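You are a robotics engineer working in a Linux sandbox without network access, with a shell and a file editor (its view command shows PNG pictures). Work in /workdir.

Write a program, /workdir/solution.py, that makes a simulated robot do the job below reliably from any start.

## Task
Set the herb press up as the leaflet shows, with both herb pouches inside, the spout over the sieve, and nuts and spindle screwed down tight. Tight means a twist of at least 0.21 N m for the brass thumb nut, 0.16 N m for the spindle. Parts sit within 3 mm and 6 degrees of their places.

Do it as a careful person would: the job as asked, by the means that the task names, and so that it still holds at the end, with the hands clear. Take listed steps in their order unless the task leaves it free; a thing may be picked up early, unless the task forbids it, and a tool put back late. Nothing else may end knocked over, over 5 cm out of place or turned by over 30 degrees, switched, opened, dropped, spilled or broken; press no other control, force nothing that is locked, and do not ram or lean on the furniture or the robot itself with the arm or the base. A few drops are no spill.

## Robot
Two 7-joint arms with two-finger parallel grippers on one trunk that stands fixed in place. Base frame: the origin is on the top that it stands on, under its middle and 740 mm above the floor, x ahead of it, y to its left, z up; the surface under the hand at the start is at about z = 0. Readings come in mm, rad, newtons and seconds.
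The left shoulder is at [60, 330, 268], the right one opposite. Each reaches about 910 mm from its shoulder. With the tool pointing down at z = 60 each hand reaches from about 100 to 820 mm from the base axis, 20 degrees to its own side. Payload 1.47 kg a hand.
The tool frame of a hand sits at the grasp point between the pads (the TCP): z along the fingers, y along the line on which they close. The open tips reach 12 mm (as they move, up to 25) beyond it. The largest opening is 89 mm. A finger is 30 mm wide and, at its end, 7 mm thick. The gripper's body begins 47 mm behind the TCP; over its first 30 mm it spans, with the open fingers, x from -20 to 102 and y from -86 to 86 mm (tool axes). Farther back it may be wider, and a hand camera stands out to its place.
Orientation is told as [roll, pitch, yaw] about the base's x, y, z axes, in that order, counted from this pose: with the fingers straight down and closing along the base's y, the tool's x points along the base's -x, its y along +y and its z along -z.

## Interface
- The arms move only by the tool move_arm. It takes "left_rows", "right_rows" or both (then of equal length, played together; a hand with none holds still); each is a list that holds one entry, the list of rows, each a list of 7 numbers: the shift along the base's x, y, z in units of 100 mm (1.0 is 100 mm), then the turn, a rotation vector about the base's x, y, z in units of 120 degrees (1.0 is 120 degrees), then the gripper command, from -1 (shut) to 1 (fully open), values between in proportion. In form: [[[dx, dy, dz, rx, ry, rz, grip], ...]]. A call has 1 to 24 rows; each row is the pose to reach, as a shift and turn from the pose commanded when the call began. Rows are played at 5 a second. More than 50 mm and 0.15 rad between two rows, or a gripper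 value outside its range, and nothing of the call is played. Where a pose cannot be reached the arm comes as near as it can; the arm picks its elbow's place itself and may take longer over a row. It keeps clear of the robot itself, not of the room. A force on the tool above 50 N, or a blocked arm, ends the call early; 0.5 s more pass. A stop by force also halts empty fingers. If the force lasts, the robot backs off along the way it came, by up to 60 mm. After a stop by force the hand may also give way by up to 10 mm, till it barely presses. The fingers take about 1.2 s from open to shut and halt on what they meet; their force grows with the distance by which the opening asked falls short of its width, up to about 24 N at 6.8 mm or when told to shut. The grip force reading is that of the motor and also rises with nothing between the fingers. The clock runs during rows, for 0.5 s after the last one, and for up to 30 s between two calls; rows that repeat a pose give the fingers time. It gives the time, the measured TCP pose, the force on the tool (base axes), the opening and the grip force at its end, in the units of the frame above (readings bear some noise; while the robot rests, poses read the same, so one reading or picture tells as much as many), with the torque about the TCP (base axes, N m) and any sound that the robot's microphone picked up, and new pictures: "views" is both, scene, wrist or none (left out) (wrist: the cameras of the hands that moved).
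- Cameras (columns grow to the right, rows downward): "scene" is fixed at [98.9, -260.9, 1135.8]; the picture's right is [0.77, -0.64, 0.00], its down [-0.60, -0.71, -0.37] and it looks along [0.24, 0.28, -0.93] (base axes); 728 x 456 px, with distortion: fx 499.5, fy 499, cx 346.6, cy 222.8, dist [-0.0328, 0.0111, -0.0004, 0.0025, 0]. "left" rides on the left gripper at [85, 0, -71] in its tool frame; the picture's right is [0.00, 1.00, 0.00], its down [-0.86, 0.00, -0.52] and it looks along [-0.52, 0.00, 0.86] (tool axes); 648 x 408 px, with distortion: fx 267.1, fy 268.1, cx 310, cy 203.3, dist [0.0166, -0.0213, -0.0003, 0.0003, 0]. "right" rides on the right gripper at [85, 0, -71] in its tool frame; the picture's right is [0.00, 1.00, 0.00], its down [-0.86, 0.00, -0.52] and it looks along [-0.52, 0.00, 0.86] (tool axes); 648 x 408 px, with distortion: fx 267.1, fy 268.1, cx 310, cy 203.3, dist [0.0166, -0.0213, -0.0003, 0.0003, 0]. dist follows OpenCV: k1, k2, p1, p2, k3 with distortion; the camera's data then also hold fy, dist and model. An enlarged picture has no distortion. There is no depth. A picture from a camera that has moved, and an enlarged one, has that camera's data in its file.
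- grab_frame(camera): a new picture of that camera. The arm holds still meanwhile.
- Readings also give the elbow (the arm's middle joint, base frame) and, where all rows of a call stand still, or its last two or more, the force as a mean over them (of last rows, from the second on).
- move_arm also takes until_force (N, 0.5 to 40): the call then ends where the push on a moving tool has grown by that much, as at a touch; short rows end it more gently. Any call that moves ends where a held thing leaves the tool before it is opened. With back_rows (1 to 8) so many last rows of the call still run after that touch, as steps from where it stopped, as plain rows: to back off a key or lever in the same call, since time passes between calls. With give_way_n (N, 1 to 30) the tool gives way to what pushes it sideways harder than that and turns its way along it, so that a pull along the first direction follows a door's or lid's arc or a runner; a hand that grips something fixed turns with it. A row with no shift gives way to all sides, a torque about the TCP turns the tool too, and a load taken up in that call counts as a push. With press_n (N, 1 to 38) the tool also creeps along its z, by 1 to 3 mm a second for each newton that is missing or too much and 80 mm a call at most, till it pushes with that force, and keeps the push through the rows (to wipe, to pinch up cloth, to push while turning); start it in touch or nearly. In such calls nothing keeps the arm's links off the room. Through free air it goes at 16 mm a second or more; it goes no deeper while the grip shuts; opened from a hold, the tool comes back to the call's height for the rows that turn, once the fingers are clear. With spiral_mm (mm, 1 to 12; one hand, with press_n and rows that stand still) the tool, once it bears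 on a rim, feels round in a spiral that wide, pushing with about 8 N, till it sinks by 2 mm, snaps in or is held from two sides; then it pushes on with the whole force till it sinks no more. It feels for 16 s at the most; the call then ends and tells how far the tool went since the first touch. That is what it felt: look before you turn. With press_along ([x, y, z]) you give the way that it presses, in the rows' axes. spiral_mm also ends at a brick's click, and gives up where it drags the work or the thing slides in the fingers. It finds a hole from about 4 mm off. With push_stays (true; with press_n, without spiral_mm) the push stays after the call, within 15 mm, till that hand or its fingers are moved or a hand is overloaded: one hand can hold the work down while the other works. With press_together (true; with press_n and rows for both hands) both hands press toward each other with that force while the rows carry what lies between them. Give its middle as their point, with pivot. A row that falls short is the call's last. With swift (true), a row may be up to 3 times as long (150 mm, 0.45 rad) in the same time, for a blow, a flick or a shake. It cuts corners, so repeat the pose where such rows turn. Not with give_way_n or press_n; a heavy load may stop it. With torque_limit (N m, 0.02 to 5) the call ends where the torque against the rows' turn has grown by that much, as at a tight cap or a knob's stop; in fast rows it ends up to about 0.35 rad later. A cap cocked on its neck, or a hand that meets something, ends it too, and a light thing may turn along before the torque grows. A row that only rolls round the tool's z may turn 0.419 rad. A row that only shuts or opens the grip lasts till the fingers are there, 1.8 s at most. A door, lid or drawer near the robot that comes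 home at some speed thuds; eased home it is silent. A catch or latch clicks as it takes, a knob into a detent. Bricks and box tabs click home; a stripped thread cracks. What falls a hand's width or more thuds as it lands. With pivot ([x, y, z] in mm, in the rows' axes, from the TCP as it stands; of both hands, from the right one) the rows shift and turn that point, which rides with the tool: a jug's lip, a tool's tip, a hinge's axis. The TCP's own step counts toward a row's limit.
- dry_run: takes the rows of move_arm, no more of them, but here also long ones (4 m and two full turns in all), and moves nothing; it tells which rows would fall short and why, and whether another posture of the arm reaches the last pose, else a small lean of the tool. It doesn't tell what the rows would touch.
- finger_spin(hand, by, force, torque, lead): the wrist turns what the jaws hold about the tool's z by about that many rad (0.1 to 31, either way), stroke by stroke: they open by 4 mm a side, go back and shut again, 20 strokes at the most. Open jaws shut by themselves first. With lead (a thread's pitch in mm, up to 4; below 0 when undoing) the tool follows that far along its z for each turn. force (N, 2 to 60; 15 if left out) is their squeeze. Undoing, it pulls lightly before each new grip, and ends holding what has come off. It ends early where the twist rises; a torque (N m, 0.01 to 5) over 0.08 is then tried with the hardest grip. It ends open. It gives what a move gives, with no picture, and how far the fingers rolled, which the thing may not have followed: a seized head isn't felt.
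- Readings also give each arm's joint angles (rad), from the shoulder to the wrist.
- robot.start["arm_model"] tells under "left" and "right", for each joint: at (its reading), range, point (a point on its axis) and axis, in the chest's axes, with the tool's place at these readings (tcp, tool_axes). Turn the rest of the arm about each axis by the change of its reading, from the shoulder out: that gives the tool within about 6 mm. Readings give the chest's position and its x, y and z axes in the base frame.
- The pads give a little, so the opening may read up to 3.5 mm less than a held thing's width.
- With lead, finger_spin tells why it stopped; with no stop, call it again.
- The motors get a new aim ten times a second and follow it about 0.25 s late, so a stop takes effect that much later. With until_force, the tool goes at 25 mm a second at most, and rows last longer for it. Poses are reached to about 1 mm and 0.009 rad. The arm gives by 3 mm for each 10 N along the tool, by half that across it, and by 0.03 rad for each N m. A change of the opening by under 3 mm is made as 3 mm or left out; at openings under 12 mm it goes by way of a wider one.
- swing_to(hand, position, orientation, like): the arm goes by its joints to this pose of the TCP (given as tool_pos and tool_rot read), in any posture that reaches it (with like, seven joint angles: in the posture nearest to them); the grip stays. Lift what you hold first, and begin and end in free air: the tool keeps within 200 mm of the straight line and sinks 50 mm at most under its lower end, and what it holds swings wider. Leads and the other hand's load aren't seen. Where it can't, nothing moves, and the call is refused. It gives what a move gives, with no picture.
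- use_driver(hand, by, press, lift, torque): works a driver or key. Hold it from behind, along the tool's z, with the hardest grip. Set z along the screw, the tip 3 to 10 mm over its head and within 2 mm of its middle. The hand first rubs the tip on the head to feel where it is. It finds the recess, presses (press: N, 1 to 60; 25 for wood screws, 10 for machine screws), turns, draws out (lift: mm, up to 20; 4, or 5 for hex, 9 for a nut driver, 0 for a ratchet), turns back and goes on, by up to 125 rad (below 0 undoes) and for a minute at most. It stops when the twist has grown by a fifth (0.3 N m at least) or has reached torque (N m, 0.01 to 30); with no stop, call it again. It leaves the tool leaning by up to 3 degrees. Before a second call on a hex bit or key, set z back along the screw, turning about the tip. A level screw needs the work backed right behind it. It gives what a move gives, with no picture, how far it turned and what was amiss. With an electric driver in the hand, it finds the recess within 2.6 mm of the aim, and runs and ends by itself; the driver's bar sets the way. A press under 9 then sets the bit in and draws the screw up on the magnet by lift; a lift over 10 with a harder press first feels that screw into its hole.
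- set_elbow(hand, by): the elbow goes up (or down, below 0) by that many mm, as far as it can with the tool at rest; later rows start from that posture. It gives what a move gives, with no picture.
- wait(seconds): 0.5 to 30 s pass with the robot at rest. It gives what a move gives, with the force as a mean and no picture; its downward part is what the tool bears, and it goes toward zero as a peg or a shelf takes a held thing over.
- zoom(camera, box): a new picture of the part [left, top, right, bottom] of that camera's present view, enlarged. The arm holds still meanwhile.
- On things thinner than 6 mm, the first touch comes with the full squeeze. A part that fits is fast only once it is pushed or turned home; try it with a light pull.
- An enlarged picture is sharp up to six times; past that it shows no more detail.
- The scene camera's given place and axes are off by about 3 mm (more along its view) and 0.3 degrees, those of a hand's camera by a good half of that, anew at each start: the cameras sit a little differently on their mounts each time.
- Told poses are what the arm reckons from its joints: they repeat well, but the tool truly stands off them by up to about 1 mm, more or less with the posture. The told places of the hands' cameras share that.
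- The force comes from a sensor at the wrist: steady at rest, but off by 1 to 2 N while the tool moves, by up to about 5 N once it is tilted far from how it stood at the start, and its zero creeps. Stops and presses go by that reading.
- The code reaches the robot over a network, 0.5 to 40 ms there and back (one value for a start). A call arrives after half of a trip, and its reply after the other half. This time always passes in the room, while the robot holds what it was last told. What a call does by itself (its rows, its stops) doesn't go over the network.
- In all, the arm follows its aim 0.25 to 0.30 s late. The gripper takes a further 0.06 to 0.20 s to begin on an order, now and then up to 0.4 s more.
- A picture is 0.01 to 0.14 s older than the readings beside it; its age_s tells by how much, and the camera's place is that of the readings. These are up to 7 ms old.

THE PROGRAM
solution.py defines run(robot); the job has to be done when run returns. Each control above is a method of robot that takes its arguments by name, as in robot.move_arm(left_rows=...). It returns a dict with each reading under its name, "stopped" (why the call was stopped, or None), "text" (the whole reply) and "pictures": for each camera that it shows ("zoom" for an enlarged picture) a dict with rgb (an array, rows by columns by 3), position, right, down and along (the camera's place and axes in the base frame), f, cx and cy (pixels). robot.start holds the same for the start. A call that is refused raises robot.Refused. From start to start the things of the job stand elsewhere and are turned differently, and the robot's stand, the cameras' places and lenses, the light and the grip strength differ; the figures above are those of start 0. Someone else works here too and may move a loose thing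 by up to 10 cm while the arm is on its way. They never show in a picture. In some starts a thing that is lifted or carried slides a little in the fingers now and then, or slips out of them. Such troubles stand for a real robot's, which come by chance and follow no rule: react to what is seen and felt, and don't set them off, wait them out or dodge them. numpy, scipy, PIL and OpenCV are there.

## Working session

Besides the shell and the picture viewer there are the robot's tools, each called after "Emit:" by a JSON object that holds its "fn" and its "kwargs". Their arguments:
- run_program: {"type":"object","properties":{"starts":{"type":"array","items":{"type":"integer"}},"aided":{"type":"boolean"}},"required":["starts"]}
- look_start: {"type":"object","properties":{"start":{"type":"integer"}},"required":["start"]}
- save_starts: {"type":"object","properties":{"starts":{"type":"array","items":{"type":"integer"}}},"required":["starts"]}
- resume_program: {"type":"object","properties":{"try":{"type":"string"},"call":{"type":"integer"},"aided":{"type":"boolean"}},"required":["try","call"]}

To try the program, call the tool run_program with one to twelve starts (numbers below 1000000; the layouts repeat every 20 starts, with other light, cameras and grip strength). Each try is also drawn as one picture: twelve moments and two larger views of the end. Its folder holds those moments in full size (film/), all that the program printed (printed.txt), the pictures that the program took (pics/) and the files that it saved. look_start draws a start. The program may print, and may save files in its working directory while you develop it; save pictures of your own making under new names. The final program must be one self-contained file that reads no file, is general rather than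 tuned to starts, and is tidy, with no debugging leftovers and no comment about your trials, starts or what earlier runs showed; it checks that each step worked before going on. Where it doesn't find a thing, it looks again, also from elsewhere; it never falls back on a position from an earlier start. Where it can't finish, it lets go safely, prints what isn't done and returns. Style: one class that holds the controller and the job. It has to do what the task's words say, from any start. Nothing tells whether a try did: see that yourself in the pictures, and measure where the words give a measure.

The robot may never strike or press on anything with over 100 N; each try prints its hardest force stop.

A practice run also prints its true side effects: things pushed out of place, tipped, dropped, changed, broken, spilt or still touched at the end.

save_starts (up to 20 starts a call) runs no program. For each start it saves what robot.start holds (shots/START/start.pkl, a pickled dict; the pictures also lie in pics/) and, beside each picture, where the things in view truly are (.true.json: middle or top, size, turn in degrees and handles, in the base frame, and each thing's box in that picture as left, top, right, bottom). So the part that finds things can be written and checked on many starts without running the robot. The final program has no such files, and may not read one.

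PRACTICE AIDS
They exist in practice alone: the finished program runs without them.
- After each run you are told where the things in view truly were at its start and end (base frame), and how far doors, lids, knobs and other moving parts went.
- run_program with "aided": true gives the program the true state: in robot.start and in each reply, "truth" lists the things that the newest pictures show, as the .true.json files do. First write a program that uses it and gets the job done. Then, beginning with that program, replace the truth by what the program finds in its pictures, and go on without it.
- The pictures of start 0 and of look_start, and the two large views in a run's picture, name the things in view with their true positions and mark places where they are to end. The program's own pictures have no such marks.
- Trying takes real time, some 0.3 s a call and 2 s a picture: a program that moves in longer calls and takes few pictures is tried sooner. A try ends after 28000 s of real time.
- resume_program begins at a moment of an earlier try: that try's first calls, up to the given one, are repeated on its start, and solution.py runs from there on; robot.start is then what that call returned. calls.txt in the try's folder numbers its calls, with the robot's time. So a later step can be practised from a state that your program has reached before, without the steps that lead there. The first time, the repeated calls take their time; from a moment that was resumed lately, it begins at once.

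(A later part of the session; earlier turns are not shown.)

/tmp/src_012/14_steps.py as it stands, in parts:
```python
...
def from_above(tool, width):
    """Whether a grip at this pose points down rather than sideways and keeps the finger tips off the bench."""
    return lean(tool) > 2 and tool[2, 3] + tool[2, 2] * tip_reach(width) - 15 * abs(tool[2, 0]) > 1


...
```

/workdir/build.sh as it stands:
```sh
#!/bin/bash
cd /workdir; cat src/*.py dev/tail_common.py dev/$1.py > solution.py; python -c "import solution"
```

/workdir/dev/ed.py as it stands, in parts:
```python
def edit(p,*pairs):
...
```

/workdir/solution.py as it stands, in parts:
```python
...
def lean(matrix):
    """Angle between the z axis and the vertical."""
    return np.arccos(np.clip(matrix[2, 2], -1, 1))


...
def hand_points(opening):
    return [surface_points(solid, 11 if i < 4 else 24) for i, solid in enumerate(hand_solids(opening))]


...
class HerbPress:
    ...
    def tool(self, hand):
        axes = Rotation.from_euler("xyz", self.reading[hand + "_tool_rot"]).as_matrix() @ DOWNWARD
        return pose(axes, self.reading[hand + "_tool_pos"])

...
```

```bash
cd /workdir && cat src/50_job.py
```

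```text
    # ------------------------------------------------------------------ planning

    def options(self, hand, routes, points, opening, ignore):
        """The hand's options for routes at whose start its camera should see the points."""
        options = self.rate(hand, routes, opening, ignore=ignore, alone=True)
        screens = [solid for solid in self.screens(*ignore) if distance_to(solid, points[0]) < 110]
        for option in options:
            option.cost += 8 * hidden(screens, points, apply(option.route[0], self.lens[hand].seat[:3, 3]), 0).mean()
        return options

    def ways_to_take(self, hand, name, grasps, spare):
        """The hand's options for gripping a part, with the fingers opened so much wider than it."""
        place, shape = self.places[name], SHAPES[kind_of(name)]
        ways = [(grasp, twist) for grasp in grasps for twist in twists_of(kind_of(name), place)
                if from_above(place @ twist @ grasp.tool, grasp.width)]
        if not ways:
            return []
        heights = apply(place, shape.bounds)[:, 2]
        rise = max(80 - heights.min(), heights.max() + 55 - (place @ grasps[0].tool)[2, 3])
        routes = [[shifted(place @ twist @ grasp.tool, share * rise * UP) for share in (1, 0.5, 0)] for grasp, twist in ways]
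        below = self.in_press if heights.min() > 10 else []
        options = self.options(hand, routes, apply(place, shape.patch[0, ::3]), grasps[0].width + spare,
                               (name, "bench", "block", *below) if heights.min() > 2 else (name, "bench"))
        for option in options:
            (option.grasp, option.twist), option.rise, option.spare = ways[option.index], rise, spare
        return options

    def ways_to_put(self, hand, name, grasps, step):
        """The hand's options for bringing a part that it holds by one of the grasps to one of the step's seats."""
        base = self.places.get(step.base, np.eye(4))
        ways = [(grasp, seat) for grasp in grasps for seat in step.seats if from_above(seat @ grasp.tool, grasp.width)]
        if not ways:
            return []
        wait = (step.drop + step.depth + HOVER) * UP
        routes = [[shifted(base @ seat @ grasp.tool, lift) for lift in (wait + [step.aside, 0, 0], wait, step.drop * UP)]
                  for grasp, seat in ways]
        mouth = apply(base @ step.seat, ring(20, step.drop + step.depth + 1)[0, ::4])
        options = self.options(hand, routes, mouth, grasps[0].width + 10, (name, "bench", *self.in_press))
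        for option in options:
            (option.grasp, option.seat), option.step = ways[option.index], step
            option.cost += 3 * abs(option.joints[0, 6] * self.chains[hand].sense + 2.5) if step.thread else 0     # a wrist wound back
        return options

    def plans(self, name, grasps, step, spare=16):
        """Pairs of a way to take the part and a way to put it down, the best first."""
        pairs = []
        for hand in HANDS:
            takes = self.ways_to_take(hand, name, grasps, spare)
            puts = self.ways_to_put(hand, name, grasps, step) if takes else []
            pairs += [(take, put) for take in takes for put in puts if take.grasp is put.grasp]
        return sorted(pairs, key=lambda pair: pair[0].cost + pair[1].cost + pair[0].grasp.cost
                      + 0.1 * np.abs(pair[0].joints[0] - pair[1].joints[0]).sum())

    def plans_ahead(self, name):
        """Plans that bring a part to its seat, or the lying spindle into the block's hole."""
        place = self.places[name]
        if name == "spindle" and lean(place) > 0.3:
            return self.plans(name, KNOB_GRASPS, INTO_HOLE, 18)
        return self.plans(name, upright_grasps(kind_of(name)), STEPS[name])

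    def free_step(self, name, rest):
        """A step that lays a part in that rest on free spots of the bench, before or beside the press."""
        shape, frame, screens = SHAPES[kind_of(name)], self.places["frame"][:3, 3], self.screens(name)
        rolls = twists_of(kind_of(name), rest) if abs(rest[2, 2]) < 0.98 else [np.eye(4)]
        spots, seats = grid((140, 300, 0), 20) + [370, frame[1] / 2, 0], []
        room = np.min([distance_to(solid, spots + 15 * UP) for solid in screens], axis=0)
        worth = np.minimum(room, 110) - 0.12 * np.linalg.norm(spots - frame, axis=1) + self.rng.uniform(0, 10, len(spots))
        for _ in range(4):
            spot = spots[worth.argmax()]
            worth[np.linalg.norm(spots - spot, axis=1) < 90] = -np.inf
            seats += [at(*spot) @ twist @ rest @ roll for twist in twists(8) for roll in rolls]
        step = make_step(seats[0], seats[0][2, 3] + 55, 6, None, base=None)
        step.seats = [seat for seat in seats
                      if min(distance_to(solid, apply(seat, shape.bounds)).min() for solid in screens) > 18]
        return step

    def leads_on(self, name, seat):
        """Whether the part could well be brought ahead from that seat."""
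        place = self.places[name]
        self.note(name, seat)
        plans = self.plans_ahead(name)
        self.note(name, place)
        return any(min(take.gap, 3 * put.gap) > 12 for take, put in plans)

    def plan_relocation(self, name):
        """A plan that moves a part to a spot from where it can be brought ahead, or at least turns it that way."""
        kind, place = kind_of(name), self.places[name]
        for rest in landings(kind):
            if lean(rest) > lean(place) + 0.25:
                break
            step, usual = self.free_step(name, rest), rest is SHAPES[kind].rests[0]
            families = (grasps_between(kind, place, rest) if lean(place) > 0.2
                        else [upright_grasps(kind, (0, 0.15, -0.15, 0.3, -0.3, 0.5, -0.5))])
            for spare, grasps in itertools.product((16, 8), families):
                plans = self.plans(name, grasps, step, spare)
                for _ in range(8):
                    if plans and (not usual or self.leads_on(name, plans[0][1].seat)):
                        return plans[0]
                    plans = [plan for plan in plans if plan[1].seat is not plans[0][1].seat]
        return None

    # ------------------------------------------------------------------ taking and placing

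    def resight(self, name, way):
        """Check that the part is still where it was. Gives the tool's pose for gripping it."""
        place = self.sight_part(self.look(way.hand, apply(self.places[name], SHAPES[kind_of(name)].bounds), 20), name)
        if place is None:
            self.forget(name)
            raise RuntimeError("it is no longer where it was")
        self.note(name, place)
        way.twist = min(twists_of(kind_of(name), place), key=lambda twist: np.linalg.norm(
            turn_between(way.route[0][:3, :3], (place @ twist @ way.grasp.tool)[:3, :3])))
        return place @ way.twist @ way.grasp.tool

    def take(self, name, way):
        """From over a part: look at it from close by, grip it and lift it."""
        hand, width = way.hand, way.grasp.width
        self.set_opening(hand, width + way.spare)
        grip = self.resight(name, way)
        self.glide(hand, shifted(grip, way.rise * UP))
        require(self.glide(hand, grip, until_force=5), "the fingers met something on the way down")
        closer = self.resight(name, way)
        if np.linalg.norm(closer[:3, 3] - grip[:3, 3]) > 1.5:
            require(self.glide(hand, closer, until_force=4), "the fingers met something beside it")
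        self.set_opening(hand, width - 4 if kind_of(name) == "pouch" else 0)
        self.trace("   grip", self.opening(hand), self.reading[hand + "_finger_force"], self.force(hand), self.tool(hand)[:3, 3] - grip[:3, 3])
        place = np.linalg.inv(self.tool(hand)) @ self.places[name] @ way.twist
        place[1, 3] = np.linalg.inv(way.grasp.tool)[1, 3]
        self.forget(name)
        self.held = Rec(name=name, hand=hand, width=width, place=place)
        self.load[hand] = placed(place, SHAPES[kind_of(name)].solids)
        require(self.holding(), "the fingers did not close on it")
        require(self.nudge(hand, way.rise * UP) and self.holding(), "it slipped while it was lifted")
        self.trace("   lifted", self.opening(hand), self.reading[hand + "_finger_force"], self.force(hand))

    def holding(self):
        """Whether the fingers stand as they do on the part that they took."""
        held = self.held
        under, over = (7, 4) if held.name == "spindle" else (3.5, 3)
        return -under < self.opening(held.hand) - held.width < over

    def line_up(self, way):
        """Sight the held part and its seat together. Gives the tool's pose for where the part is let go."""
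        hand, step, shape = way.hand, way.step, SHAPES[kind_of(self.held.name)]
        base = self.places.get(step.base, np.eye(4))
        shot = self.look(hand, np.vstack([apply(self.tool(hand) @ self.held.place, shape.bounds),
                                          apply(base @ way.seat, ring(45, step.drop + step.depth)[0])]), 8)
        place = self.sight_load(shot)
        screens = placed(place, shape.solids)
        if step.base:
            base = self.sight_base(shot, step.base, screens)
        target = shifted(self.places.get(step.base, base) @ way.seat, (step.drop + base[2, 3]) * UP)
        if step.support in self.in_press:
            target[:2, 3] = self.places[step.support][:2, 3]
        if len(step.seats) > 2:
            target[:3, :3] = turn(np.cross(place[:3, 2], target[:3, 2])) @ place[:3, :3]
        return target @ np.linalg.inv(self.held.place)

    def lower(self, way, spread):
        """Try the held part on its seat and on spots so far round it. True if it got in."""
        hand, step = way.hand, way.step
        goal = self.line_up(way)
        self.glide(hand, shifted(goal, (step.depth + HOVER) * UP))
        beyond = 0 if step.drop and not step.thread else 3
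        for peck in PECKS:
            aim = shifted(goal, spread * peck)
            if not self.glide(hand, shifted(aim, (step.depth + 4) * UP), until_force=4):
                return False
            self.glide(hand, shifted(aim, -beyond * UP), step=1.2, until_force=3)
            self.trace("   down", self.tool(hand)[:3, 3] - goal[:3, 3], self.force(hand), self.opening(hand))
            require(self.holding(), "it slipped over its seat")
            if self.tool(hand)[2, 3] < goal[2, 3] + step.slack:
                return True
            self.nudge(hand, 4 * UP)
        return False

    def start_thread(self, hand):
        """Press the held part on its thread and turn it as far as the wrist goes. True if it then withstands a pull."""
        room = WRIST_ROLL - self.wrist(hand)
        for _ in range(2):
            pivot = (self.tool(hand) @ self.held.place - self.tool(hand))[:3, 3]
            self.nudge(hand, (0, 0, 0), -room / 2 * UP, press_n=4, press_along=[0, 0, -1], pivot=pivot.tolist(),
                       torque_limit=0.15)
            self.trace("   turned", (self.tool(hand) @ self.held.place)[:3, 3], self.joints(hand)[6], self.force(hand), self.reading[hand + "_moment"])
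        caught = not self.nudge(hand, 5 * UP, step=1, until_force=3)
        self.trace("   pulled", caught, (self.tool(hand) @ self.held.place)[:3, 3], self.force(hand))
        return caught

    def let_go(self, rise):
        hand = self.held.hand
        self.set_opening(hand, self.opening(hand) + HOLDS[kind_of(self.held.name)].release)
        self.held = self.load[hand] = None
        self.nudge(hand, rise * UP)
        self.trace("   let go", self.opening(hand), self.force(hand))

    def put(self, way):
        """Carry the held part to its seat, set it in and draw the hand back."""
        hand, name, step = way.hand, self.held.name, way.step
        for attempt in range(3):
            self.travel(hand, way.joints[0])
            require(self.holding(), "it slipped on the way")
            if self.lower(way, 1 + 0.6 * attempt) and (not step.thread or self.start_thread(hand)):
                place = self.tool(hand) @ self.held.place
                self.let_go(min(step.depth, 15) + 45)
                return self.note(name, place if step.thread else shifted(place, -step.drop * UP))
            self.nudge(hand, (way.route[0] - self.tool(hand))[2, 3] * UP, until_force=8)
        raise RuntimeError("it does not go into its seat")

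    def recover(self):
        """After a trouble: put down what is still held, and raise the hands."""
        if self.held:
            hand, name = self.held.hand, self.held.name
            self.call("wait", seconds=1.0)
            self.last_seen[name] = self.tool(hand)[:3, 3]
            if not self.holding():
                self.let_go(0)
        for hand in HANDS:
            if self.tool(hand)[2, 3] < 110:
                self.nudge(hand, (110 - self.tool(hand)[2, 3]) * UP, until_force=8)
        if self.held:
            hand, name = self.held.hand, self.held.name
            grasp = Rec(tool=np.linalg.inv(self.held.place), width=self.held.width)
            upright = name == "spindle" and abs(grasp.tool[2, 2]) > 0.9
            steps = [INTO_HOLE] if upright else (self.free_step(name, rest) for rest in landings(kind_of(name)))
            ways = next(filter(None, (self.ways_to_put(hand, name, [grasp], step) for step in steps)), None)
            require(ways, "there is no spot to put it down")
            way = min(ways, key=lambda way: way.cost)
            self.make_way(hand, way.joints)
            self.put(way)

    # ------------------------------------------------------------------ the job

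    def check_seated(self, hand, name):
        """Make sure that a part sits in its seat; if it sits askew there, it stays noted where it is."""
        if STEPS[name].thread:
            if self.sight_screwed(hand, name) is not None:
                return
        else:
            for attempt in range(3):
                hand = self.hover_seat(name) if attempt else hand
                if self.sight_seated(hand, name, [0], 2.8, (1.5, 1.5, 0.4, 0.02, 0.02, 0.05)):
                    off = self.off_seat(name)
                    if np.hypot(*off[:2, 3]) < 2.8 and lean(off) < 0.07 and (name != "pan" or abs(heading(off)) < 0.06):
                        return
        if not self.sight_seated(hand, name, np.arange(0, 15, 1.5), 7, (3, 3, 2, 0.08, 0.08, 0.1)):
            self.forget(name)
        raise RuntimeError("it does not sit right")

    def install(self, name):
        """Put a part in its place, by way of the block's hole or a better spot if need be."""
        self.recover()
        for _ in range(6):
            if name not in self.places:
                self.look_for(name)
            plans = self.plans_ahead(name)
            plan = plans[0] if plans and plans[0][0].gap > 8 else self.plan_relocation(name) or next(iter(plans), None)
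            require(plan, "no arm can take it")
            take, put = plan
            self.trace("take", name, take.hand, round(take.gap), round(put.gap), put.step.base, take.joints[0], put.joints[0])
            self.go(take.hand, np.vstack([take.joints, put.joints]))
            self.take(name, take)
            self.put(put)
            if put.step is STEPS[name]:
                self.check_seated(put.hand, name)
                return self.in_press.append(name)
            if lean(put.seat) > 0.2:
                self.forget(name)       # it may roll or settle
        raise RuntimeError("no arm can bring it to its seat")

    def reach_thread(self, name):
        """Bring open fingers round a part on its thread. Gives the hand, and how high the part stands over its seat."""
        hold, grasp = HOLDS[kind_of(name)], upright_grasps(kind_of(name))[0].tool
        routes = [[shifted(self.places[name] @ twist @ grasp, lift * UP) for lift in (50, 0)] for twist in hold.twists]
        ways = [way for hand in HANDS for way in self.rate(hand, routes, hold.width + 14, ignore=self.in_press, alone=True)]
        require(ways, "no arm reaches it")
        way = min(ways, key=lambda way: way.cost)
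        hand, rolled = way.hand, np.tile(way.joints[0], (5, 1))
        rolled[1:, 6] = (-3, -1, 1, 3)
        self.go(hand, rolled)
        self.set_opening(hand, hold.width + hold.release)
        height = self.sight_screwed(hand, name)
        require(height is not None, "it does not show on its thread")
        self.go(hand, rolled)
        grips = [at(*self.places[name][:3, 3], heading(self.places[name])) @ twist @ grasp for twist in hold.twists]
        grip = min(grips, key=lambda grip: np.linalg.norm(turn_between(self.tool(hand)[:3, :3], grip[:3, :3])))
        self.glide(hand, shifted(grip, 25 * UP))
        require(self.glide(hand, grip, until_force=5), "the fingers met something on the way down")
        return hand, height

    def tighten(self, name):
        """Screw a part whose thread has caught down: in long strokes while it runs freely, then to its twist."""
        hold, thread = HOLDS[kind_of(name)], STEPS[name].thread
        hand, height = self.reach_thread(name)
        free = (height - thread.bears) / thread.pitch * 2 * np.pi
        while free > 1:
            self.roll(hand, -np.floor((self.wrist(hand) + WRIST_ROLL) / (np.pi / 3)) * np.pi / 3)
            self.set_opening(hand, 0)
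            stroke = min(free, WRIST_ROLL - self.wrist(hand))
            self.trace("   shut", self.opening(hand), self.force(hand), self.reading[hand + "_moment"])
            free = free - stroke if self.roll(hand, stroke, thread.pitch, torque_limit=0.15) else 0
            self.trace("   stroke", round(stroke, 2), round(free, 1), self.tool(hand)[:3, 3], self.wrist(hand), self.force(hand), self.reading[hand + "_moment"])
            self.set_opening(hand, hold.width + hold.release)
        for _ in range(3):
            stopped = self.call("finger_spin", hand=hand, by=16, force=20, torque=thread.torque, lead=thread.pitch)["stopped"]
            self.trace("   spun", self.tool(hand)[:3, 3], self.reading[hand + "_tool_rot"], self.opening(hand), self.reading["text"].split("\n")[-3:])
            if stopped:
                break
        self.aim[hand] = self.tool(hand)
        self.probe(hand, name)
        self.set_opening(hand, hold.width + hold.release)
        self.nudge(hand, 50 * UP)
        height = self.sight_screwed(hand, name)
        require(stopped and "twist" in stopped, "it did not come tight")
        require(height is not None and height < thread.bears + 1.5, "it binds before it is down")

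    def persist(self, action, subject, tries=3):
        """Do something, and do it again while it goes wrong."""
        for left in reversed(range(tries)):
            try:
                return action(subject)
            except RuntimeError as trouble:
                print(f"{subject}: {trouble}")
                self.trace("ERROR", subject, trouble)
                if not left:
                    raise

    def withdraw(self):
        """Bring both hands well clear of the press."""
        for hand in HANDS:
            if np.linalg.norm((self.tool(hand) - self.places["frame"])[:2, 3]) < 200:
                self.overview(hand, self.places["frame"][1, 3] + (300 if hand == "left" else -240), near=True)

    def run(self):
        undone = list(STEPS)
        try:
            self.survey()
            for name, step in STEPS.items():
                self.trace("STEP", name)
                self.persist(self.install, name, tries=6)
                if step.thread:
                    self.persist(self.tighten, name)
                undone.remove(name)
        except RuntimeError as trouble:
            print(f"Not done: {', '.join(undone)} ({trouble})")
        try:
            self.recover()
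        except RuntimeError as trouble:
            print(f"A part could not be put down: {trouble}")
        if "frame" in self.places:
            self.withdraw()
        if not undone:
            print("The herb press is set up and screwed down tight.")


def run(robot):
    HerbPress(robot).run()
```

```bash
cd /workdir && cat dev/tail_common.py dev/t_job.py dev/t_plan.py dev/t_right.py dev/fake.py; cat dev/lg.sh; nproc; free -g
```

```text
# ---- dev only
import time, pickle, json, traceback
np.set_printoptions(precision=2, suppress=True, linewidth=200)
T0=time.time()
def dump(name,obj): pickle.dump(obj,open(name+'.pkl','wb'))
KEPT=[]; LOG=[]
def _trace(self,*a):
    a=list(a)
    if a and isinstance(a[-1],dict): a[-1]=str(a[-1].get('stopped'))[:160]
    LOG.append(f"{self.reading['t']:.0f} "+' '.join(str(x) for x in a))
    open('log.txt','a').write(LOG[-1]+'\n')
def _keep(self,tag,shot,what):
    if tag=='snap':
        shot.index=len(KEPT)
        KEPT.append(dict(pic=what,tool=shot.tool,w=self.opening(shot.hand),hand=shot.hand,mount=self.mount[shot.hand].copy(),items=[],t=self.reading['t'],places=dict(self.places),held=self.held and dict(vars(self.held),place=self.held.place.copy())))
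        _trace(self,'  [shot',shot.index,']')
    else:
        KEPT[shot.index]['items']+=what; KEPT[shot.index]['mount']=np.linalg.inv(shot.told)@shot.camera
HerbPress.trace=_trace; HerbPress.keep=_keep
def save_state(self,tag):
    import os
    if not os.path.exists('state_'+tag+'.pkl'): dump('state_'+tag,dict({k:v for k,v in vars(self).items() if k!='robot'},reading={k:v for k,v in self.reading.items() if k!='pictures'}))
def resumed(robot):
    import glob
    for f in sorted(glob.glob('/workdir/runs/*/state_*.pkl'),reverse=True):
        S=pickle.load(open(f,'rb'))
        if 'reading' in S and abs(S['reading']['t']-robot.start['t'])<0.3 and np.allclose(S['reading']['left_tool_pos']+S['reading']['right_tool_pos'],robot.start['left_tool_pos']+robot.start['right_tool_pos'],atol=0.6):
            self=HerbPress.__new__(HerbPress); vars(self).update(S); self.robot=robot; self.reading=robot.start
            for n,P in list(self.places.items()): self.note(n,P)
            print('resumed',f); return self
    raise SystemExit('no state')
def truly(self,*words):
    r=self.call('grab_frame',camera='scene')
    return [(t['name'],t['centre'],t.get('tilt'),t.get('yaw')) for t in r.get('truth',[]) if any(w in t['name'] for w in words)]
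def probe(self,hand,name):
    """turn in small steps and read the twist"""
    self.set_opening(hand,0); self.call('wait',seconds=0.5); out=[(self.opening(hand),self.reading[hand+'_moment'][2])]; z0=self.reading[hand+'_moment'][2]
    for k in range(8):
        self.play(hand,[((0,0,0),(0,0,-0.012))]*3); out.append(round(self.reading[hand+'_moment'][2],3))
        if abs(self.reading[hand+'_moment'][2])>0.32: break
    self.trace('   probe',out,self.force(hand))
HerbPress.probe=probe
_install=HerbPress.install
def install(self,name):
    save_state(self,name); return _install(self,name)
HerbPress.install=install
_tighten=HerbPress.tighten
def tighten(self,name):
    save_state(self,'tighten '+name); return _tighten(self,name)
HerbPress.tighten=tighten
def run(robot):
    self=HerbPress(robot)
    try: self.run()
    except Exception as e: print(traceback.format_exc()[-500:])
    dump('kept',KEPT); print('real',round(time.time()-T0))
# offline: is there a plan for every part in every layout?
import sys,pickle,time; sys.path.insert(0,'/workdir'); sys.path.insert(0,'/workdir/dev')
from solution import *
from data import truth
class R: pass
def setup(n):
    r=R(); r.start=pickle.load(open(f'/workdir/shots/{n}/start.pkl','rb')); self=HerbPress(r); cnt={}
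    self.trace=lambda *a:None
    for t in truth(n):
        k=t['kind']; c=t['c']; name=k
        if k in('pouch','nut'): cnt[k]=cnt.get(k,0)+1; name=f'{k} {cnt[k]}'
        if k=='spindle':
            if t['tilt']<20: P=at(c[0],c[1],4)
            else:
                a=SPY(t); P=at(c[0]-35*np.cos(a),c[1]-35*np.sin(a),0,a)@SHAPES["spindle"].rests[0]
        elif k=='crossbar': P=at(c[0],c[1],0,t['yaw']+np.pi/2)
        elif k=='leaflet': P=at(c[0]-96,c[1],0,t['yaw']+np.pi/2)
        else: P=at(c[0],c[1],30 if k=='nut' else 0,t['yaw'])
        self.note(name,P)
    F=self.places['frame']; self.solids['room']=placed(F,ROOM); self.note('block',F@at(89.5,-290,0))
    # a robot that only swings
    def call(name,**a):
        assert name=='swing_to'; h=a['hand']; self.reading=dict(self.reading); self.reading[h+'_joint angles']=a['like']; self.reading[h+'_tool_pos']=a['position']; self.reading[h+'_tool_rot']=a['orientation']; self.swings+=1
        return {'stopped':None}
    self.call=call; self.swings=0; self.carry=lambda h,j:None
    return self
SPY=lambda t:t['yaw']+np.pi/2
def walk(self,name,take,put):
    h=take.hand; self.go(h,np.vstack([take.joints,put.joints])); self.reading=dict(self.reading); self.reading[h+'_grip_width']=take.grasp.width
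    self.forget(name); self.load[h]=placed(np.linalg.inv(take.grasp.tool),SHAPES[kind_of(name)].solids)
    try: self.travel(h,put.joints[0])
    finally:
        self.load[h]=None; self.note(name,self.places.get(put.step.base,np.eye(4))@put.seat)
        self.reading[h+'_grip_width']=take.grasp.width+11
        j=self.solve(h,shifted(put.route[-1],(min(put.step.depth,15)+45)*UP)[None],put.joints[-1:])[0][0]; self.reading[h+'_joint angles']=j
if __name__=='__main__':
  for n in map(int,sys.argv[1:]):
    self=setup(n); out=[]; t0=time.time()
    for name in STEPS:
        if name not in self.places: out.append(name+' ?'); continue
        for _ in range(4):
            plans=self.plans_ahead(name); was=self.last_seen[name][:2].round()
            plan = plans[0] if plans and plans[0][0].gap > 8 else self.plan_relocation(name) or next(iter(plans), None)
            if not plan: out.append(f'{name} NONE {was}'); break
            t,p=plan; txt=f'{t.hand[0]}{t.gap:.0f}/{p.gap:.0f}'
            if p.step.base is None: out.append(f'[MOVE {name} {was} {txt} tilt {np.pi-lean(t.route[0]):.2f} w{t.grasp.width:.0f}+{t.spare} to {p.seat[:2,3].round()}]')
            elif p.step is INTO_HOLE: out.append(f'STAND {txt} {np.pi-lean(t.route[0]):.1f}')
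            elif t.gap<15: out.append(f'{name} {txt}')
            try: walk(self,name,t,p)
            except RuntimeError as e: out.append(f'!!{name}: {e}'); self.note(name,self.places.get(p.step.base,np.eye(4))@p.seat)
            if p.step is STEPS[name]: break
        self.note(name,self.places['frame']@STEPS[name].seat); self.in_press.append(name)
    print(n,round(time.time()-t0),'s',self.swings,'swings',' '.join(out),flush=True)
# offline: righting plans for each kind and rest
exec(open('/workdir/dev/t_plan.py').read().split("if __name__")[0])
n=int(sys.argv[1]); rng=np.random.default_rng(n)
for name in sys.argv[2:] or ['beaker','sieve','disc','sleeve','pouch 1','plunger','nut 1','spindle']:
    kind=kind_of(name)
    for rest in SHAPES[kind].rests[1:]:
        self=setup(n); c=self.last_seen[name]
        if kind=='nut': c=np.array([400,-230,0])
        self.note(name,at(c[0],c[1],0,rng.uniform(0,6.28))@rest); out=[]; t0=time.time()
        for _ in range(5):
            P=self.places[name]
            if lean(P)<0.35 or (kind=='spindle' and lean(P)<2): break
            plan=self.plan_relocation(name)
            if not plan: out.append('NONE'); break
            t,p=plan; g=np.linalg.inv(t.grasp.tool)
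            out.append(f'{np.degrees(lean(P)):.0f}->{np.degrees(lean(p.seat)):.0f} {t.hand[0]} gaps {t.gap:.0f}/{p.gap:.0f} slants {np.degrees(np.pi-lean(t.route[0])):.0f}/{np.degrees(np.pi-lean(p.route[0])):.0f} w{t.grasp.width:.0f} cost {t.grasp.cost:.1f} |')
            try: walk(self,name,t,p)
            except RuntimeError as e: out.append(f'!! {e}'); self.note(name,p.seat)
            r=min(SHAPES[kind].rests,key=lambda r:abs(lean(r)-lean(p.seat)))
            self.note(name,shifted(p.seat,(r[2,3]-p.seat[2,3])*UP) if lean(p.seat)>0.35 else at(*p.seat[:2,3],0))
        print(name,c[:2].round(),round(time.time()-t0),'s',*out,flush=True)
import pickle,sys,numpy as np
sys.path.insert(0,'/workdir')
import solution as S
from scipy.spatial.transform import Rotation
import json
def truth(n):
    T={}
    for c in ('scene','left','right'):
        for t in json.load(open(f'/workdir/shots/{n%20}/pics/000_{c}.true.json'))['things']: T[(t['name'],tuple(t['centre']))]=t
    extra={8:[('red sieve',125,175,11)],9:[],11:[('white plunger',129,-216,18)]}
    return list(T.values())+[dict(name=e[0],centre=list(e[1:]),yaw=0,tilt=0) for e in extra.get(n%20,[])]
class Fake:
    class Refused(Exception): pass
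    def __init__(s,n):
        s.start=pickle.load(open(f'/workdir/shots/{n}/start.pkl','rb')); s.start['truth']=truth(n); s.r=dict(s.start)
    def swing_to(s,hand,position,orientation,like):
        s.r=dict(s.r); s.r[hand+'_tool_pos']=position; s.r[hand+'_tool_rot']=orientation; s.r[hand+'_joint angles']=like; return s.r
    def wait(s,seconds): return s.r
    def zoom(s,camera,box): return dict(pictures=dict(zoom=None))
if __name__=='__main__':
    S.dump=lambda *a:None
    for n in map(int,sys.argv[1:]): S.run(Fake(n))
#!/bin/bash
# lg.sh run from-pattern [count]
sed -n "/$2/,\$p" /workdir/runs/$1/log.txt | sed 's/the force on the tool changed by as much.*/touch/; s/call move_arm stopped in //; s/ \+/ /g' | awk '/\[shot/{printf "%s ", $3; next}{print}' | cut -c1-${4:-260} | head -${3:-100}
2
               total        used        free      shared  buff/cache   available
Mem:               3           0           3           0           0           3
Swap:              0           0           0
```

```bash
cd /workdir && ./build.sh t_job && (export OMP_NUM_THREADS=1 OPENBLAS_NUM_THREADS=1; (timeout 560 python dev/t_plan.py 0 1 2 3 4 5 6 7 8 9 > /tmp/plan_a.txt 2>&1 &) ; timeout 560 python dev/t_plan.py 10 11 12 13 14 15 16 17 18 19 > /tmp/plan_b.txt 2>&1; sleep 5; cat /tmp/plan_a.txt /tmp/plan_b.txt)
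```

```text
Traceback (most recent call last):
  File "/workdir/dev/t_plan.py", line 42, in <module>
    plans=self.plans_ahead(name); was=self.last_seen[name][:2].round()
  File "/workdir/solution.py", line 1344, in plans_ahead
    return self.plans(name, upright_grasps(kind_of(name)), STEPS[name])
           ~~~~~~~~~~^^^^^^^^^^^^^^^^^^^^^^^^^^^^^^^^^^^^^^^^^^^^^^^^^^
  File "/workdir/solution.py", line 1333, in plans
    takes = self.ways_to_take(hand, name, grasps, spare)
  File "/workdir/solution.py", line 1300, in ways_to_take
    if from_above(place @ twist @ grasp.tool, grasp.width)]
       ^^^^^^^^^^
NameError: name 'from_above' is not defined
Traceback (most recent call last):
  File "/workdir/dev/t_plan.py", line 42, in <module>
    plans=self.plans_ahead(name); was=self.last_seen[name][:2].round()
  File "/workdir/solution.py", line 1344, in plans_ahead
    return self.plans(name, upright_grasps(kind_of(name)), STEPS[name])
           ~~~~~~~~~~^^^^^^^^^^^^^^^^^^^^^^^^^^^^^^^^^^^^^^^^^^^^^^^^^^
  File "/workdir/solution.py", line 1333, in plans
    takes = self.ways_to_take(hand, name, grasps, spare)
  File "/workdir/solution.py", line 1300, in ways_to_take
    if from_above(place @ twist @ grasp.tool, grasp.width)]
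       ^^^^^^^^^^
NameError: name 'from_above' is not defined
```

```bash
cd /workdir && grep -rn -A8 "def from_above" /tmp/src_012 runs/*/*.py dev/*.py 2>/dev/null | head -60; ls runs/016*; ls -la /tmp/*.py /tmp/src* 2>/dev/null; grep -rln "from_above" /tmp/bash_jobs.*/ 2>/dev/null | head; python -m pyflakes solution.py 2>&1 | head
```

```text
/tmp/src_012/14_steps.py:47:def from_above(tool, width):
/tmp/src_012/14_steps.py-48-    """Whether a grip at this pose points down rather than sideways and keeps the finger tips off the bench."""
/tmp/src_012/14_steps.py-49-    return lean(tool) > 2 and tool[2, 3] + tool[2, 2] * tip_reach(width) - 15 * abs(tool[2, 0]) > 1
/tmp/src_012/14_steps.py-50-
/tmp/src_012/14_steps.py-51-
/tmp/src_012/14_steps.py-52-def twists_of(kind, place):
/tmp/src_012/14_steps.py-53-    """The turns about its axis in which a part can be gripped: a lying one only with the fingers side by side."""
/tmp/src_012/14_steps.py-54-    if abs(place[2, 2]) > 0.7:
/tmp/src_012/14_steps.py-55-        return HOLDS[kind].twists
--
runs/012_start12/solution.py:568:def from_above(tool, width):
runs/012_start12/solution.py-569-    """Whether a grip at this pose points down rather than sideways and keeps the finger tips off the bench."""
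runs/012_start12/solution.py-570-    return lean(tool) > 2 and tool[2, 3] + tool[2, 2] * tip_reach(width) - 15 * abs(tool[2, 0]) > 1
runs/012_start12/solution.py-571-
runs/012_start12/solution.py-572-
runs/012_start12/solution.py-573-def twists_of(kind, place):
runs/012_start12/solution.py-574-    """The turns about its axis in which a part can be gripped: a lying one only with the fingers side by side."""
runs/012_start12/solution.py-575-    if abs(place[2, 2]) > 0.7:
runs/012_start12/solution.py-576-        return HOLDS[kind].twists
--
runs/012_start14/solution.py:568:def from_above(tool, width):
runs/012_start14/solution.py-569-    """Whether a grip at this pose points down rather than sideways and keeps the finger tips off the bench."""
runs/012_start14/solution.py-570-    return lean(tool) > 2 and tool[2, 3] + tool[2, 2] * tip_reach(width) - 15 * abs(tool[2, 0]) > 1
runs/012_start14/solution.py-571-
runs/012_start14/solution.py-572-
runs/012_start14/solution.py-573-def twists_of(kind, place):
runs/012_start14/solution.py-574-    """The turns about its axis in which a part can be gripped: a lying one only with the fingers side by side."""
runs/012_start14/solution.py-575-    if abs(place[2, 2]) > 0.7:
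runs/012_start14/solution.py-576-        return HOLDS[kind].twists
--
runs/012_start4/solution.py:568:def from_above(tool, width):
runs/012_start4/solution.py-569-    """Whether a grip at this pose points down rather than sideways and keeps the finger tips off the bench."""
runs/012_start4/solution.py-570-    return lean(tool) > 2 and tool[2, 3] + tool[2, 2] * tip_reach(width) - 15 * abs(tool[2, 0]) > 1
runs/012_start4/solution.py-571-
runs/012_start4/solution.py-572-
runs/012_start4/solution.py-573-def twists_of(kind, place):
runs/012_start4/solution.py-574-    """The turns about its axis in which a part can be gripped: a lying one only with the fingers side by side."""
runs/012_start4/solution.py-575-    if abs(place[2, 2]) > 0.7:
runs/012_start4/solution.py-576-        return HOLDS[kind].twists
--
runs/012_start6/solution.py:568:def from_above(tool, width):
runs/012_start6/solution.py-569-    """Whether a grip at this pose points down rather than sideways and keeps the finger tips off the bench."""
runs/012_start6/solution.py-570-    return lean(tool) > 2 and tool[2, 3] + tool[2, 2] * tip_reach(width) - 15 * abs(tool[2, 0]) > 1
runs/012_start6/solution.py-571-
runs/012_start6/solution.py-572-
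runs/012_start6/solution.py-573-def twists_of(kind, place):
runs/012_start6/solution.py-574-    """The turns about its axis in which a part can be gripped: a lying one only with the fingers side by side."""
runs/012_start6/solution.py-575-    if abs(place[2, 2]) > 0.7:
runs/012_start6/solution.py-576-        return HOLDS[kind].twists
--
runs/013_start14/solution.py:568:def from_above(tool, width):
runs/013_start14/solution.py-569-    """Whether a grip at this pose points down rather than sideways and keeps the finger tips off the bench."""
runs/013_start14/solution.py-570-    return lean(tool) > 2 and tool[2, 3] + tool[2, 2] * tip_reach(width) - 15 * abs(tool[2, 0]) > 1
runs/013_start14/solution.py-571-
runs/013_start14/solution.py-572-
runs/013_start14/solution.py-573-def twists_of(kind, place):
runs/013_start14/solution.py-574-    """The turns about its axis in which a part can be gripped: a lying one only with the fingers side by side."""
runs/013_start14/solution.py-575-    if abs(place[2, 2]) > 0.7:
runs/013_start14/solution.py-576-        return HOLDS[kind].twists
--
runs/016_start12:
calls.txt
data.pkl
film
film.png
kept.pkl
log.txt
pics
printed.txt
solution.py

runs/016_start14:
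calls.txt
data.pkl
film
film.png
kept.pkl
log.txt
pics
printed.txt
solution.py

runs/016_start4:
calls.txt
data.pkl
film
film.png
kept.pkl
log.txt
pics
printed.txt
solution.py

runs/016_start6:
calls.txt
data.pkl
film
film.png
kept.pkl
log.txt
pics
printed.txt
solution.py
-rw-r--r-- 1 agent agent 1174 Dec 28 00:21 /tmp/c.py
-rw-r--r-- 1 agent agent  443 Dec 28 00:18 /tmp/d.py
-rw-r--r-- 1 agent agent  136 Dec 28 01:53 /tmp/h.py
-rw-r--r-- 1 agent agent  745 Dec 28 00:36 /tmp/s.py

/tmp/src_010:
total 92
drwxr-xr-x 2 agent agent  4096 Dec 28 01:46 .
drwxrwxrwt 6 root  root   4096 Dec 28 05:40 ..
-rw-r--r-- 1 agent agent  5133 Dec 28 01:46 00_head.py
-rw-r--r-- 1 agent agent 11229 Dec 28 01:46 10_vision.py
-rw-r--r-- 1 agent agent  9016 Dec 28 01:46 12_shapes.py
-rw-r--r-- 1 agent agent  3214 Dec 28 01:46 14_steps.py
-rw-r--r-- 1 agent agent 16837 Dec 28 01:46 20_arm.py
-rw-r--r-- 1 agent agent  8625 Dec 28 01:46 30_survey.py
-rw-r--r-- 1 agent agent 15220 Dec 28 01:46 40_job.py

/tmp/src_012:
total 108
drwxr-xr-x 2 agent agent  4096 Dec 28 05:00 .
drwxrwxrwt 6 root  root   4096 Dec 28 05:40 ..
-rw-r--r-- 1 agent agent  5633 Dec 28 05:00 00_head.py
-rw-r--r-- 1 agent agent 11229 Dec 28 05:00 10_vision.py
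-rw-r--r-- 1 agent agent  9343 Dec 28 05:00 12_shapes.py
-rw-r--r-- 1 agent agent  4738 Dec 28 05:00 14_steps.py
-rw-r--r-- 1 agent agent 18801 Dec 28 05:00 20_arm.py
-rw-r--r-- 1 agent agent  8768 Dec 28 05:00 30_survey.py
-rw-r--r-- 1 agent agent  7689 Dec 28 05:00 40_sight.py
-rw-r--r-- 1 agent agent 19574 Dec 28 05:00 50_job.py
/tmp/bash_jobs.1000/32b22b32d33d/stdout
python3.13: No module named pyflakes
```

```bash
cd /workdir && grep -n -A9 "def from_above" runs/016_start4/solution.py; diff <(sed -n '/^import functools/,/^# ---- dev only/p' runs/016_start4/solution.py) <(sed -n '/^import functools/,/^# ---- dev only/p' solution.py) | head -220; which git
```

```text
620:def from_above(tool, width):
621-    """Whether the hand at this pose points down rather than sideways and stays off the bench."""
622-    heights = [points @ tool[2, :3] + tool[2, 3] for points in hand_points(round(width))]
623-    return lean(tool) > 1.9 and min(map(np.min, heights[:4])) > 1 and min(map(np.min, heights[4:])) > 4
624-
625-
626-def twists_of(kind, place):
627-    """The turns about its axis in which a part can be gripped: a lying one only with the fingers side by side."""
628-    if abs(place[2, 2]) > 0.98:
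629-        return HOLDS[kind].twists
370c370
<                middle=None):
---
>                middle=None, marks=None):
376a377
>     marks, if given, are edges that only one of its two faces has.
382c383
<                bounds=bounds, rests=[tipped(bounds, middle, tilt) for tilt in np.radians(tilts)])
---
>                marks=marks, bounds=bounds, rests=[tipped(bounds, middle, tilt) for tilt in np.radians(tilts)])
433c434
<         [cylinder(22, (0, 36), bore=19.3), cylinder(20, (0, 2.5))], [ring(22, 36), ring(19.3, 36), ring(22, 2), ring(20, 0)],
---
>         [cylinder(22, (0, 36), bore=19.3), cylinder(20, (0, 2.5))], [ring(22, 36), ring(19.3, 36), ring(22, 2), ring(20.6, 0)],
436,437c437,439
<         [cylinder(23.4, (9, 21), bore=20.8), cylinder(20.8, (9, 12), bore=15.4), cylinder(18, (0, 9), bore=15.4)],
<         [ring(23.4, 21), ring(20.8, 21), ring(23.4, 9.9), ring(15.4, 12)], sides=[cylinder(23.4, (9, 21))],
---
>         [cylinder(23.4, (9, 21), bore=20.8), cylinder(20.8, (9, 12), bore=15.4), cylinder(17.5, (0, 9))],
>         [ring(23.4, 21), ring(20.8, 21), ring(23.4, 9.9), ring(15.4, 12), ring(17.2, 0), ring(15.8, 0)],
>         sides=[cylinder(23.4, (9, 21))],
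447c449
<         colour=BLACK, patch=ring(21, 9), tilts=(0, 90, 180)),
---
>         colour=BLACK, patch=ring(21, 9), tilts=(0, 90, 180), marks=np.hstack([ring(r, 9) for r in (10.8, 15.8, 20.8)])),
463c465,466
<         [cylinder(14.7, (5, 16), bore=4.35), cylinder(8, (0, 5))], [ring(14.35, 15.8), ring(14.7, 5.2), ring(4.35, 16)],
---
>         [cylinder(14.7, (5, 16), bore=4.35), cylinder(9, (0, 5), bore=4.35)],
>         [ring(14.35, 15.8), ring(14.7, 5.2), ring(4.35, 16), ring(9, 0)], marks=ring(9, 0),
556c559
< WAISTS = {"beaker": ((18, 44), (9, 44), (27, 44)), "sieve": ((15, 46.8), (11.5, 46.8)), "disc": ((4.5, 49), (2, 49), (7, 49)),
---
> WAISTS = {"beaker": ((18, 44), (9, 44), (27, 44)), "sieve": ((15, 46.8), (11.5, 46.8)), "disc": ((4.5, 49), (1, 49), (7, 49)),
614c617
<     """The ways to lay a part down, the nearest to its usual one first. From a slight lean it settles upright."""
---
>     """The ways to lay a part down, the nearest to its usual one first. From a lean it settles upright."""
616,623c619,621
<     leaning = [] if kind == "spindle" else [tipped(shape.bounds, shape.middle, 0.3)]
<     return shape.rests[:1] + [shifted(rest, 4 * UP) for rest in leaning + shape.rests[1:]]
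< 
< 
< def from_above(tool, width):
<     """Whether the hand at this pose points down rather than sideways and stays off the bench."""
<     heights = [points @ tool[2, :3] + tool[2, 3] for points in hand_points(round(width))]
<     return lean(tool) > 1.9 and min(map(np.min, heights[:4])) > 1 and min(map(np.min, heights[4:])) > 4
---
>     leans = {"spindle": (), "disc": ((0.3, 4), (1.2, 20))}.get(kind, ((0.3, 4),))
>     return (shape.rests[:1] + [shifted(tipped(shape.bounds, shape.middle, tilt), gap * UP) for tilt, gap in leans]
>             + [shifted(rest, 4 * UP) for rest in shape.rests[1:]])
941,949c939,947
<         line, aim = np.linspace(self.joints(hand), joints, 23), self.aim[hand]
<         ends = self.links(hand, line)[:, 8]
<         length = np.linalg.norm(np.diff(ends[:, :3, 3], axis=0), axis=1).sum()
<         swing = np.linalg.norm(turn_between(ends[:-1, :3, :3], ends[1:, :3, :3]), axis=1).sum()
<         count = int(np.clip(np.ceil(max(length / 22, swing / 0.125)), 1, 24))
<         tools = self.links(hand, np.linspace(line[0], joints, count + 1)[1:])[:, 8]
<         done = self.play(hand, [((tool - aim)[:3, 3], turn_between(aim[:3, :3], tool[:3, :3])) for tool in tools])
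<         self.trace("   carried", count, np.round(self.joints(hand) - joints, 2), (self.tool(hand) - tools[-1])[:3, 3])
<         require(done, f"the {hand} arm was stopped on its way")
---
>         def steps(count):
>             tools = self.links(hand, np.linspace(self.joints(hand), joints, count + 1))[:, 8]
>             return np.stack([(tools - self.aim[hand])[:, :3, 3], turn_between(self.aim[hand][:3, :3], tools[:, :3, :3])], 1)
> 
>         count = int(np.ceil((np.linalg.norm(np.diff(steps(20), axis=0), axis=2) * 20 / [24, 0.13]).max()))
>         if count > 18:
>             self.carry(hand, (self.joints(hand) + joints) / 2)
>             return self.carry(hand, joints)
>         require(self.play(hand, steps(count)[1:]), f"the {hand} arm was stopped on its way")
1259a1258,1275
>     def find_below(self, name):
>         """Look for a part, however it lies, from over the spot where it was last seen. False if it does not show."""
>         kind, spot = kind_of(name), self.last_seen.pop(name) * [1, 1, 0]
>         shape, hand = SHAPES[kind], self.hover(spot, (240, 290))
>         if self.find([self.look(hand, spot[None], 150)], [name], lost=kind):
>             return False
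>         shot = self.look(hand, self.last_seen[name][None], 65)
>         if self.find([shot], [name], lost=kind):
>             return False
>         place = self.places[name]
>         if shape.marks is not None and abs(place[2, 2]) > 0.9 and self.last_seen[name][2] < 20:
>             faces = [at(*place[:2, 3], 0) @ shape.rests[i] for i in (0, -1)]
>             plain, marked = sorted(faces, key=lambda face: apply(face, shape.marks)[0, 0, 2])
>             score = edge_score(shot, apply(marked, shape.marks), grid((2.5, 2.5, 0), 0.5)).max()
>             self.trace("   marks", round(score, 2))
>             self.note(name, marked if score > 0.4 else plain)
>         return True
> 
1262,1265d1277
<         if name in self.last_seen:
<             spot = self.last_seen.pop(name) * [1, 1, 0]
<             if not self.find([self.look(self.hover(spot, (240, 290)), spot[None], 140)], [name], 0.62, kind_of(name)):
<                 return
1267,1268c1279,1282
<         for jitter in (20, 90):
<             if name not in self.find(self.overviews(jitter), loose, lost=kind_of(name)):
---
>         for jitter in (0, 20, 90):
>             if jitter:
>                 self.find(self.overviews(jitter), loose, lost=kind_of(name))
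>             if name in self.last_seen and self.find_below(name):which: no git in (/usr/local/sbin:/usr/local/bin:/usr/sbin:/usr/bin:/sbin:/bin)
```

```bash
cd /workdir && cat dev/ed.py && cat > /tmp/e.py <<'EOF'
exec(open('dev/ed.py').read())
edit('src/14_steps.py',('def twists_of(kind, place):','''def from_above(tool, width):
    """Whether the hand at this pose points down rather than sideways and stays off the bench."""
    heights = [points @ tool[2, :3] + tool[2, 3] for points in hand_points(round(width))]
    return lean(tool) > 1.9 and min(map(np.min, heights[:4])) > 1 and min(map(np.min, heights[4:])) > 4


def twists_of(kind, place):'''))
EOF
python /tmp/e.py
cat > dev/lint.py <<'EOF'
# undefined globals, unknown self.attributes, unused functions
import ast,sys,builtins,symtable,re
src=open(sys.argv[1]).read(); top=symtable.symtable(src,'s','exec')
defined={s.get_name() for s in top.get_symbols() if s.is_assigned() or s.is_imported() or s.is_namespace()}|set(dir(builtins))
def walk(t):
    for s in t.get_symbols():
        if s.is_global() and s.is_referenced() and s.get_name() not in defined: print('UNDEFINED',s.get_name(),'in',t.get_name())
    for c in t.get_children(): walk(c)
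walk(top)
have=set(re.findall(r'def (\w+)\(self',src))|set(re.findall(r'self\.(\w+)(?:\[\w+\])?(?:, self\.\S+)* = ',src))|set(re.findall(r'HerbPress\.(\w+)=',src))
for a in sorted(set(re.findall(r'self\.(\w+)',src))-have): print('NO ATTRIBUTE',a)
main=src.split('# ---- dev only')[0]
for f in re.findall(r'def (\w+)\(',main)+re.findall(r'^([A-Z_]+) =',main,re.M):
    if len(re.findall(r'\b'+f+r'\b',main))<2 and f!='__init__': print('UNUSED',f)
for i,l in enumerate(main.split('\n')):
    if len(l)>124 and 'self.trace' not in l and len(sys.argv)>2: print('LONG',i+1,len(l))
EOF
cat build.sh; echo 'python dev/lint.py solution.py' >> build.sh; ./build.sh t_job; cp -r src /tmp/src_017
(export OMP_NUM_THREADS=1 OPENBLAS_NUM_THREADS=1; (timeout 560 python dev/t_plan.py 0 1 2 3 4 5 6 7 8 9 > /tmp/plan_a.txt 2>&1 &) ; timeout 560 python dev/t_plan.py 10 11 12 13 14 15 16 17 18 19 > /tmp/plan_b.txt 2>&1; sleep 5; cat /tmp/plan_a.txt /tmp/plan_b.txt)
```

```text
def edit(p,*pairs):
    p='/workdir/'+p; s=open(p).read()
    for a,b in pairs:
        if isinstance(a,tuple):
            i=s.index(a[0]); j=s.index(a[1],i) if a[1] else len(s); s=s[:i]+b+s[j:]
        else:
            assert s.count(a)==1,(p,a,s.count(a)); s=s.replace(a,b)
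    open(p,'w').write(s)
#!/bin/bash
cd /workdir; cat src/*.py dev/tail_common.py dev/$1.py > solution.py; python -c "import solution"
0 26 s 107 swings [MOVE beaker [112. 159.] l44/33 tilt 0.50 w44+16 to [230. 110.]] !!beaker: the left arm finds no clear way [MOVE sieve [225. 249.] l31/32 tilt 0.50 w47+16 to [250. 130.]] [MOVE plunger [  89. -164.] l22/48 tilt 0.50 w22+16 to [450. 150.]] [MOVE spindle [471. -46.] r20/54 tilt 0.17 w11+16 to [414. 206.]] STAND r37/24 0.8
1 22 s 106 swings [MOVE beaker [159. 146.] l46/35 tilt 0.30 w44+16 to [430. 200.]] [MOVE plunger [ 155. -201.] r38/27 tilt 0.50 w22+16 to [410. 240.]] [MOVE spindle [ 276. -116.] l26/39 tilt 0.00 w50+16 to [510. 159.]] STAND r13/27 0.6
2 14 s 99 swings [MOVE disc [119. 213.] l28/31 tilt 0.50 w49+16 to [370. 250.]] [MOVE spindle [ 464. -476.] r25/37 tilt 0.17 w50+16 to [330.  71.]] STAND l37/35 0.8
3 26 s 86 swings [MOVE pan [121. 536.] l54/54 tilt 0.15 w5+16 to [310. 420.]] [MOVE plunger [206. 373.] l48/32 tilt 0.50 w22+16 to [230.  80.]] STAND l15/32 0.4
4 11 s 80 swings [MOVE pouch 2 [179. 209.] l30/36 tilt 0.50 w46+16 to [430. 190.]] STAND r24/36 0.6
5 13 s 90 swings pan r11/6 [MOVE pouch 2 [196. 306.] l36/36 tilt 0.50 w46+16 to [410. 150.]] [MOVE crossbar [ 256. -296.] l27/29 tilt 0.30 w28+16 to [ 290. -270.]] STAND r35/27 0.6
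6 13 s 88 swings [MOVE disc [114. 172.] l31/31 tilt 0.50 w49+16 to [270. 250.]] disc r12/12 STAND l23/35 0.8
7 15 s 105 swings [MOVE sieve [238. 287.] l38/22 tilt 0.50 w47+16 to [ 370. -330.]] [MOVE plunger [ 177. -324.] r21/48 tilt 0.50 w22+16 to [390. 150.]] STAND l37/35 0.8
8 17 s 98 swings [MOVE sieve [125. 175.] l24/22 tilt 0.50 w47+16 to [370.  45.]] [MOVE disc [268. 304.] r25/35 tilt 0.30 w49+16 to [290.  85.]] STAND r21/24 0.8
10 23 s 118 swings [MOVE sieve [123. 201.] l38/38 tilt 0.50 w47+16 to [430. 295.]] [MOVE disc [275. 359.] l49/47 tilt 0.30 w49+16 to [350. 275.]] [MOVE plunger [ 207. -234.] r52/57 tilt 0.50 w22+16 to [ 250. -205.]] [MOVE crossbar [142.  21.] l3/31 tilt 0.50 w28+16 to [270. 195.]] [MOVE spindle [ 264. -354.] r52/51 tilt 0.35 w50+16 to [449. 195.]] STAND l37/24 0.8
11 22 s 119 swings [MOVE sieve [115.  -1.] l11/54 tilt 0.30 w47+16 to [450. 125.]] [MOVE disc [234. 235.] l30/47 tilt 0.30 w49+16 to [290. 105.]] sleeve l15/19 pouch 1 l14/30 [MOVE plunger [ 129. -216.] r28/48 tilt 0.50 w22+16 to [490. -35.]] [MOVE crossbar [ 232. -315.] r27/31 tilt 0.50 w28+16 to [290.  85.]] STAND r11/26 0.6
12 12 s 84 swings beaker l11/13 [MOVE disc [123. 148.] r20/44 tilt 0.30 w49+16 to [290. 150.]] nut 2 r13/17
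13 19 s 98 swings [MOVE sieve [ 77. 153.] l26/32 tilt 0.30 w47+16 to [ 230. -120.]] [MOVE disc [186. 443.] l31/31 tilt 0.50 w49+16 to [390. 300.]] [MOVE plunger [165. 165.] l51/61 tilt 0.30 w22+16 to [390. 240.]] STAND l21/36 0.6
14 7 s 80 swings beaker r8/13 STAND r13/24 0.8
15 21 s 108 swings [MOVE disc [248. 286.] r21/38 tilt 0.30 w49+16 to [330. 205.]] [MOVE plunger [ 172. -178.] r23/47 tilt 0.30 w22+16 to [330.  85.]] [MOVE crossbar [ 233. -422.] r31/31 tilt 0.50 w28+16 to [410. 145.]] nut 1 r12/17 [MOVE spindle [ 382. -267.] r24/41 tilt 0.00 w11+16 to [426.  29.]] STAND r24/36 0.6
16 10 s 67 swings [MOVE sieve [201. 214.] l36/27 tilt 0.50 w47+16 to [330. 170.]] plunger l15/35 spindle NONE [ 475. -408.]
17 16 s 89 swings [MOVE sieve [117. 209.] l3/23 tilt 0.50 w47+16 to [230.  85.]] !!sieve: the left arm finds no clear way [MOVE plunger [ 177. -414.] r39/48 tilt 0.50 w22+16 to [510. -55.]] [MOVE spindle [ 441. -474.] r16/44 tilt 0.00 w50+16 to [251. 105.]] STAND r37/24 0.8
18 12 s 87 swings [MOVE disc [117. -14.] r18/31 tilt 0.50 w49+16 to [250. 130.]] nut 1 r14/17 STAND r12/32 0.8
19 17 s 96 swings sieve r13/18 pouch 2 ? [MOVE plunger [ 186. -323.] r34/36 tilt 0.50 w22+16 to [230.  85.]] [MOVE crossbar [ 351. -390.] r11/29 tilt 0.15 w28+16 to [330.  85.]] [MOVE spindle [ 396. -436.] r6/46 tilt 0.00 w50+16 to [231. 105.]] STAND r37/24 0.8
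```

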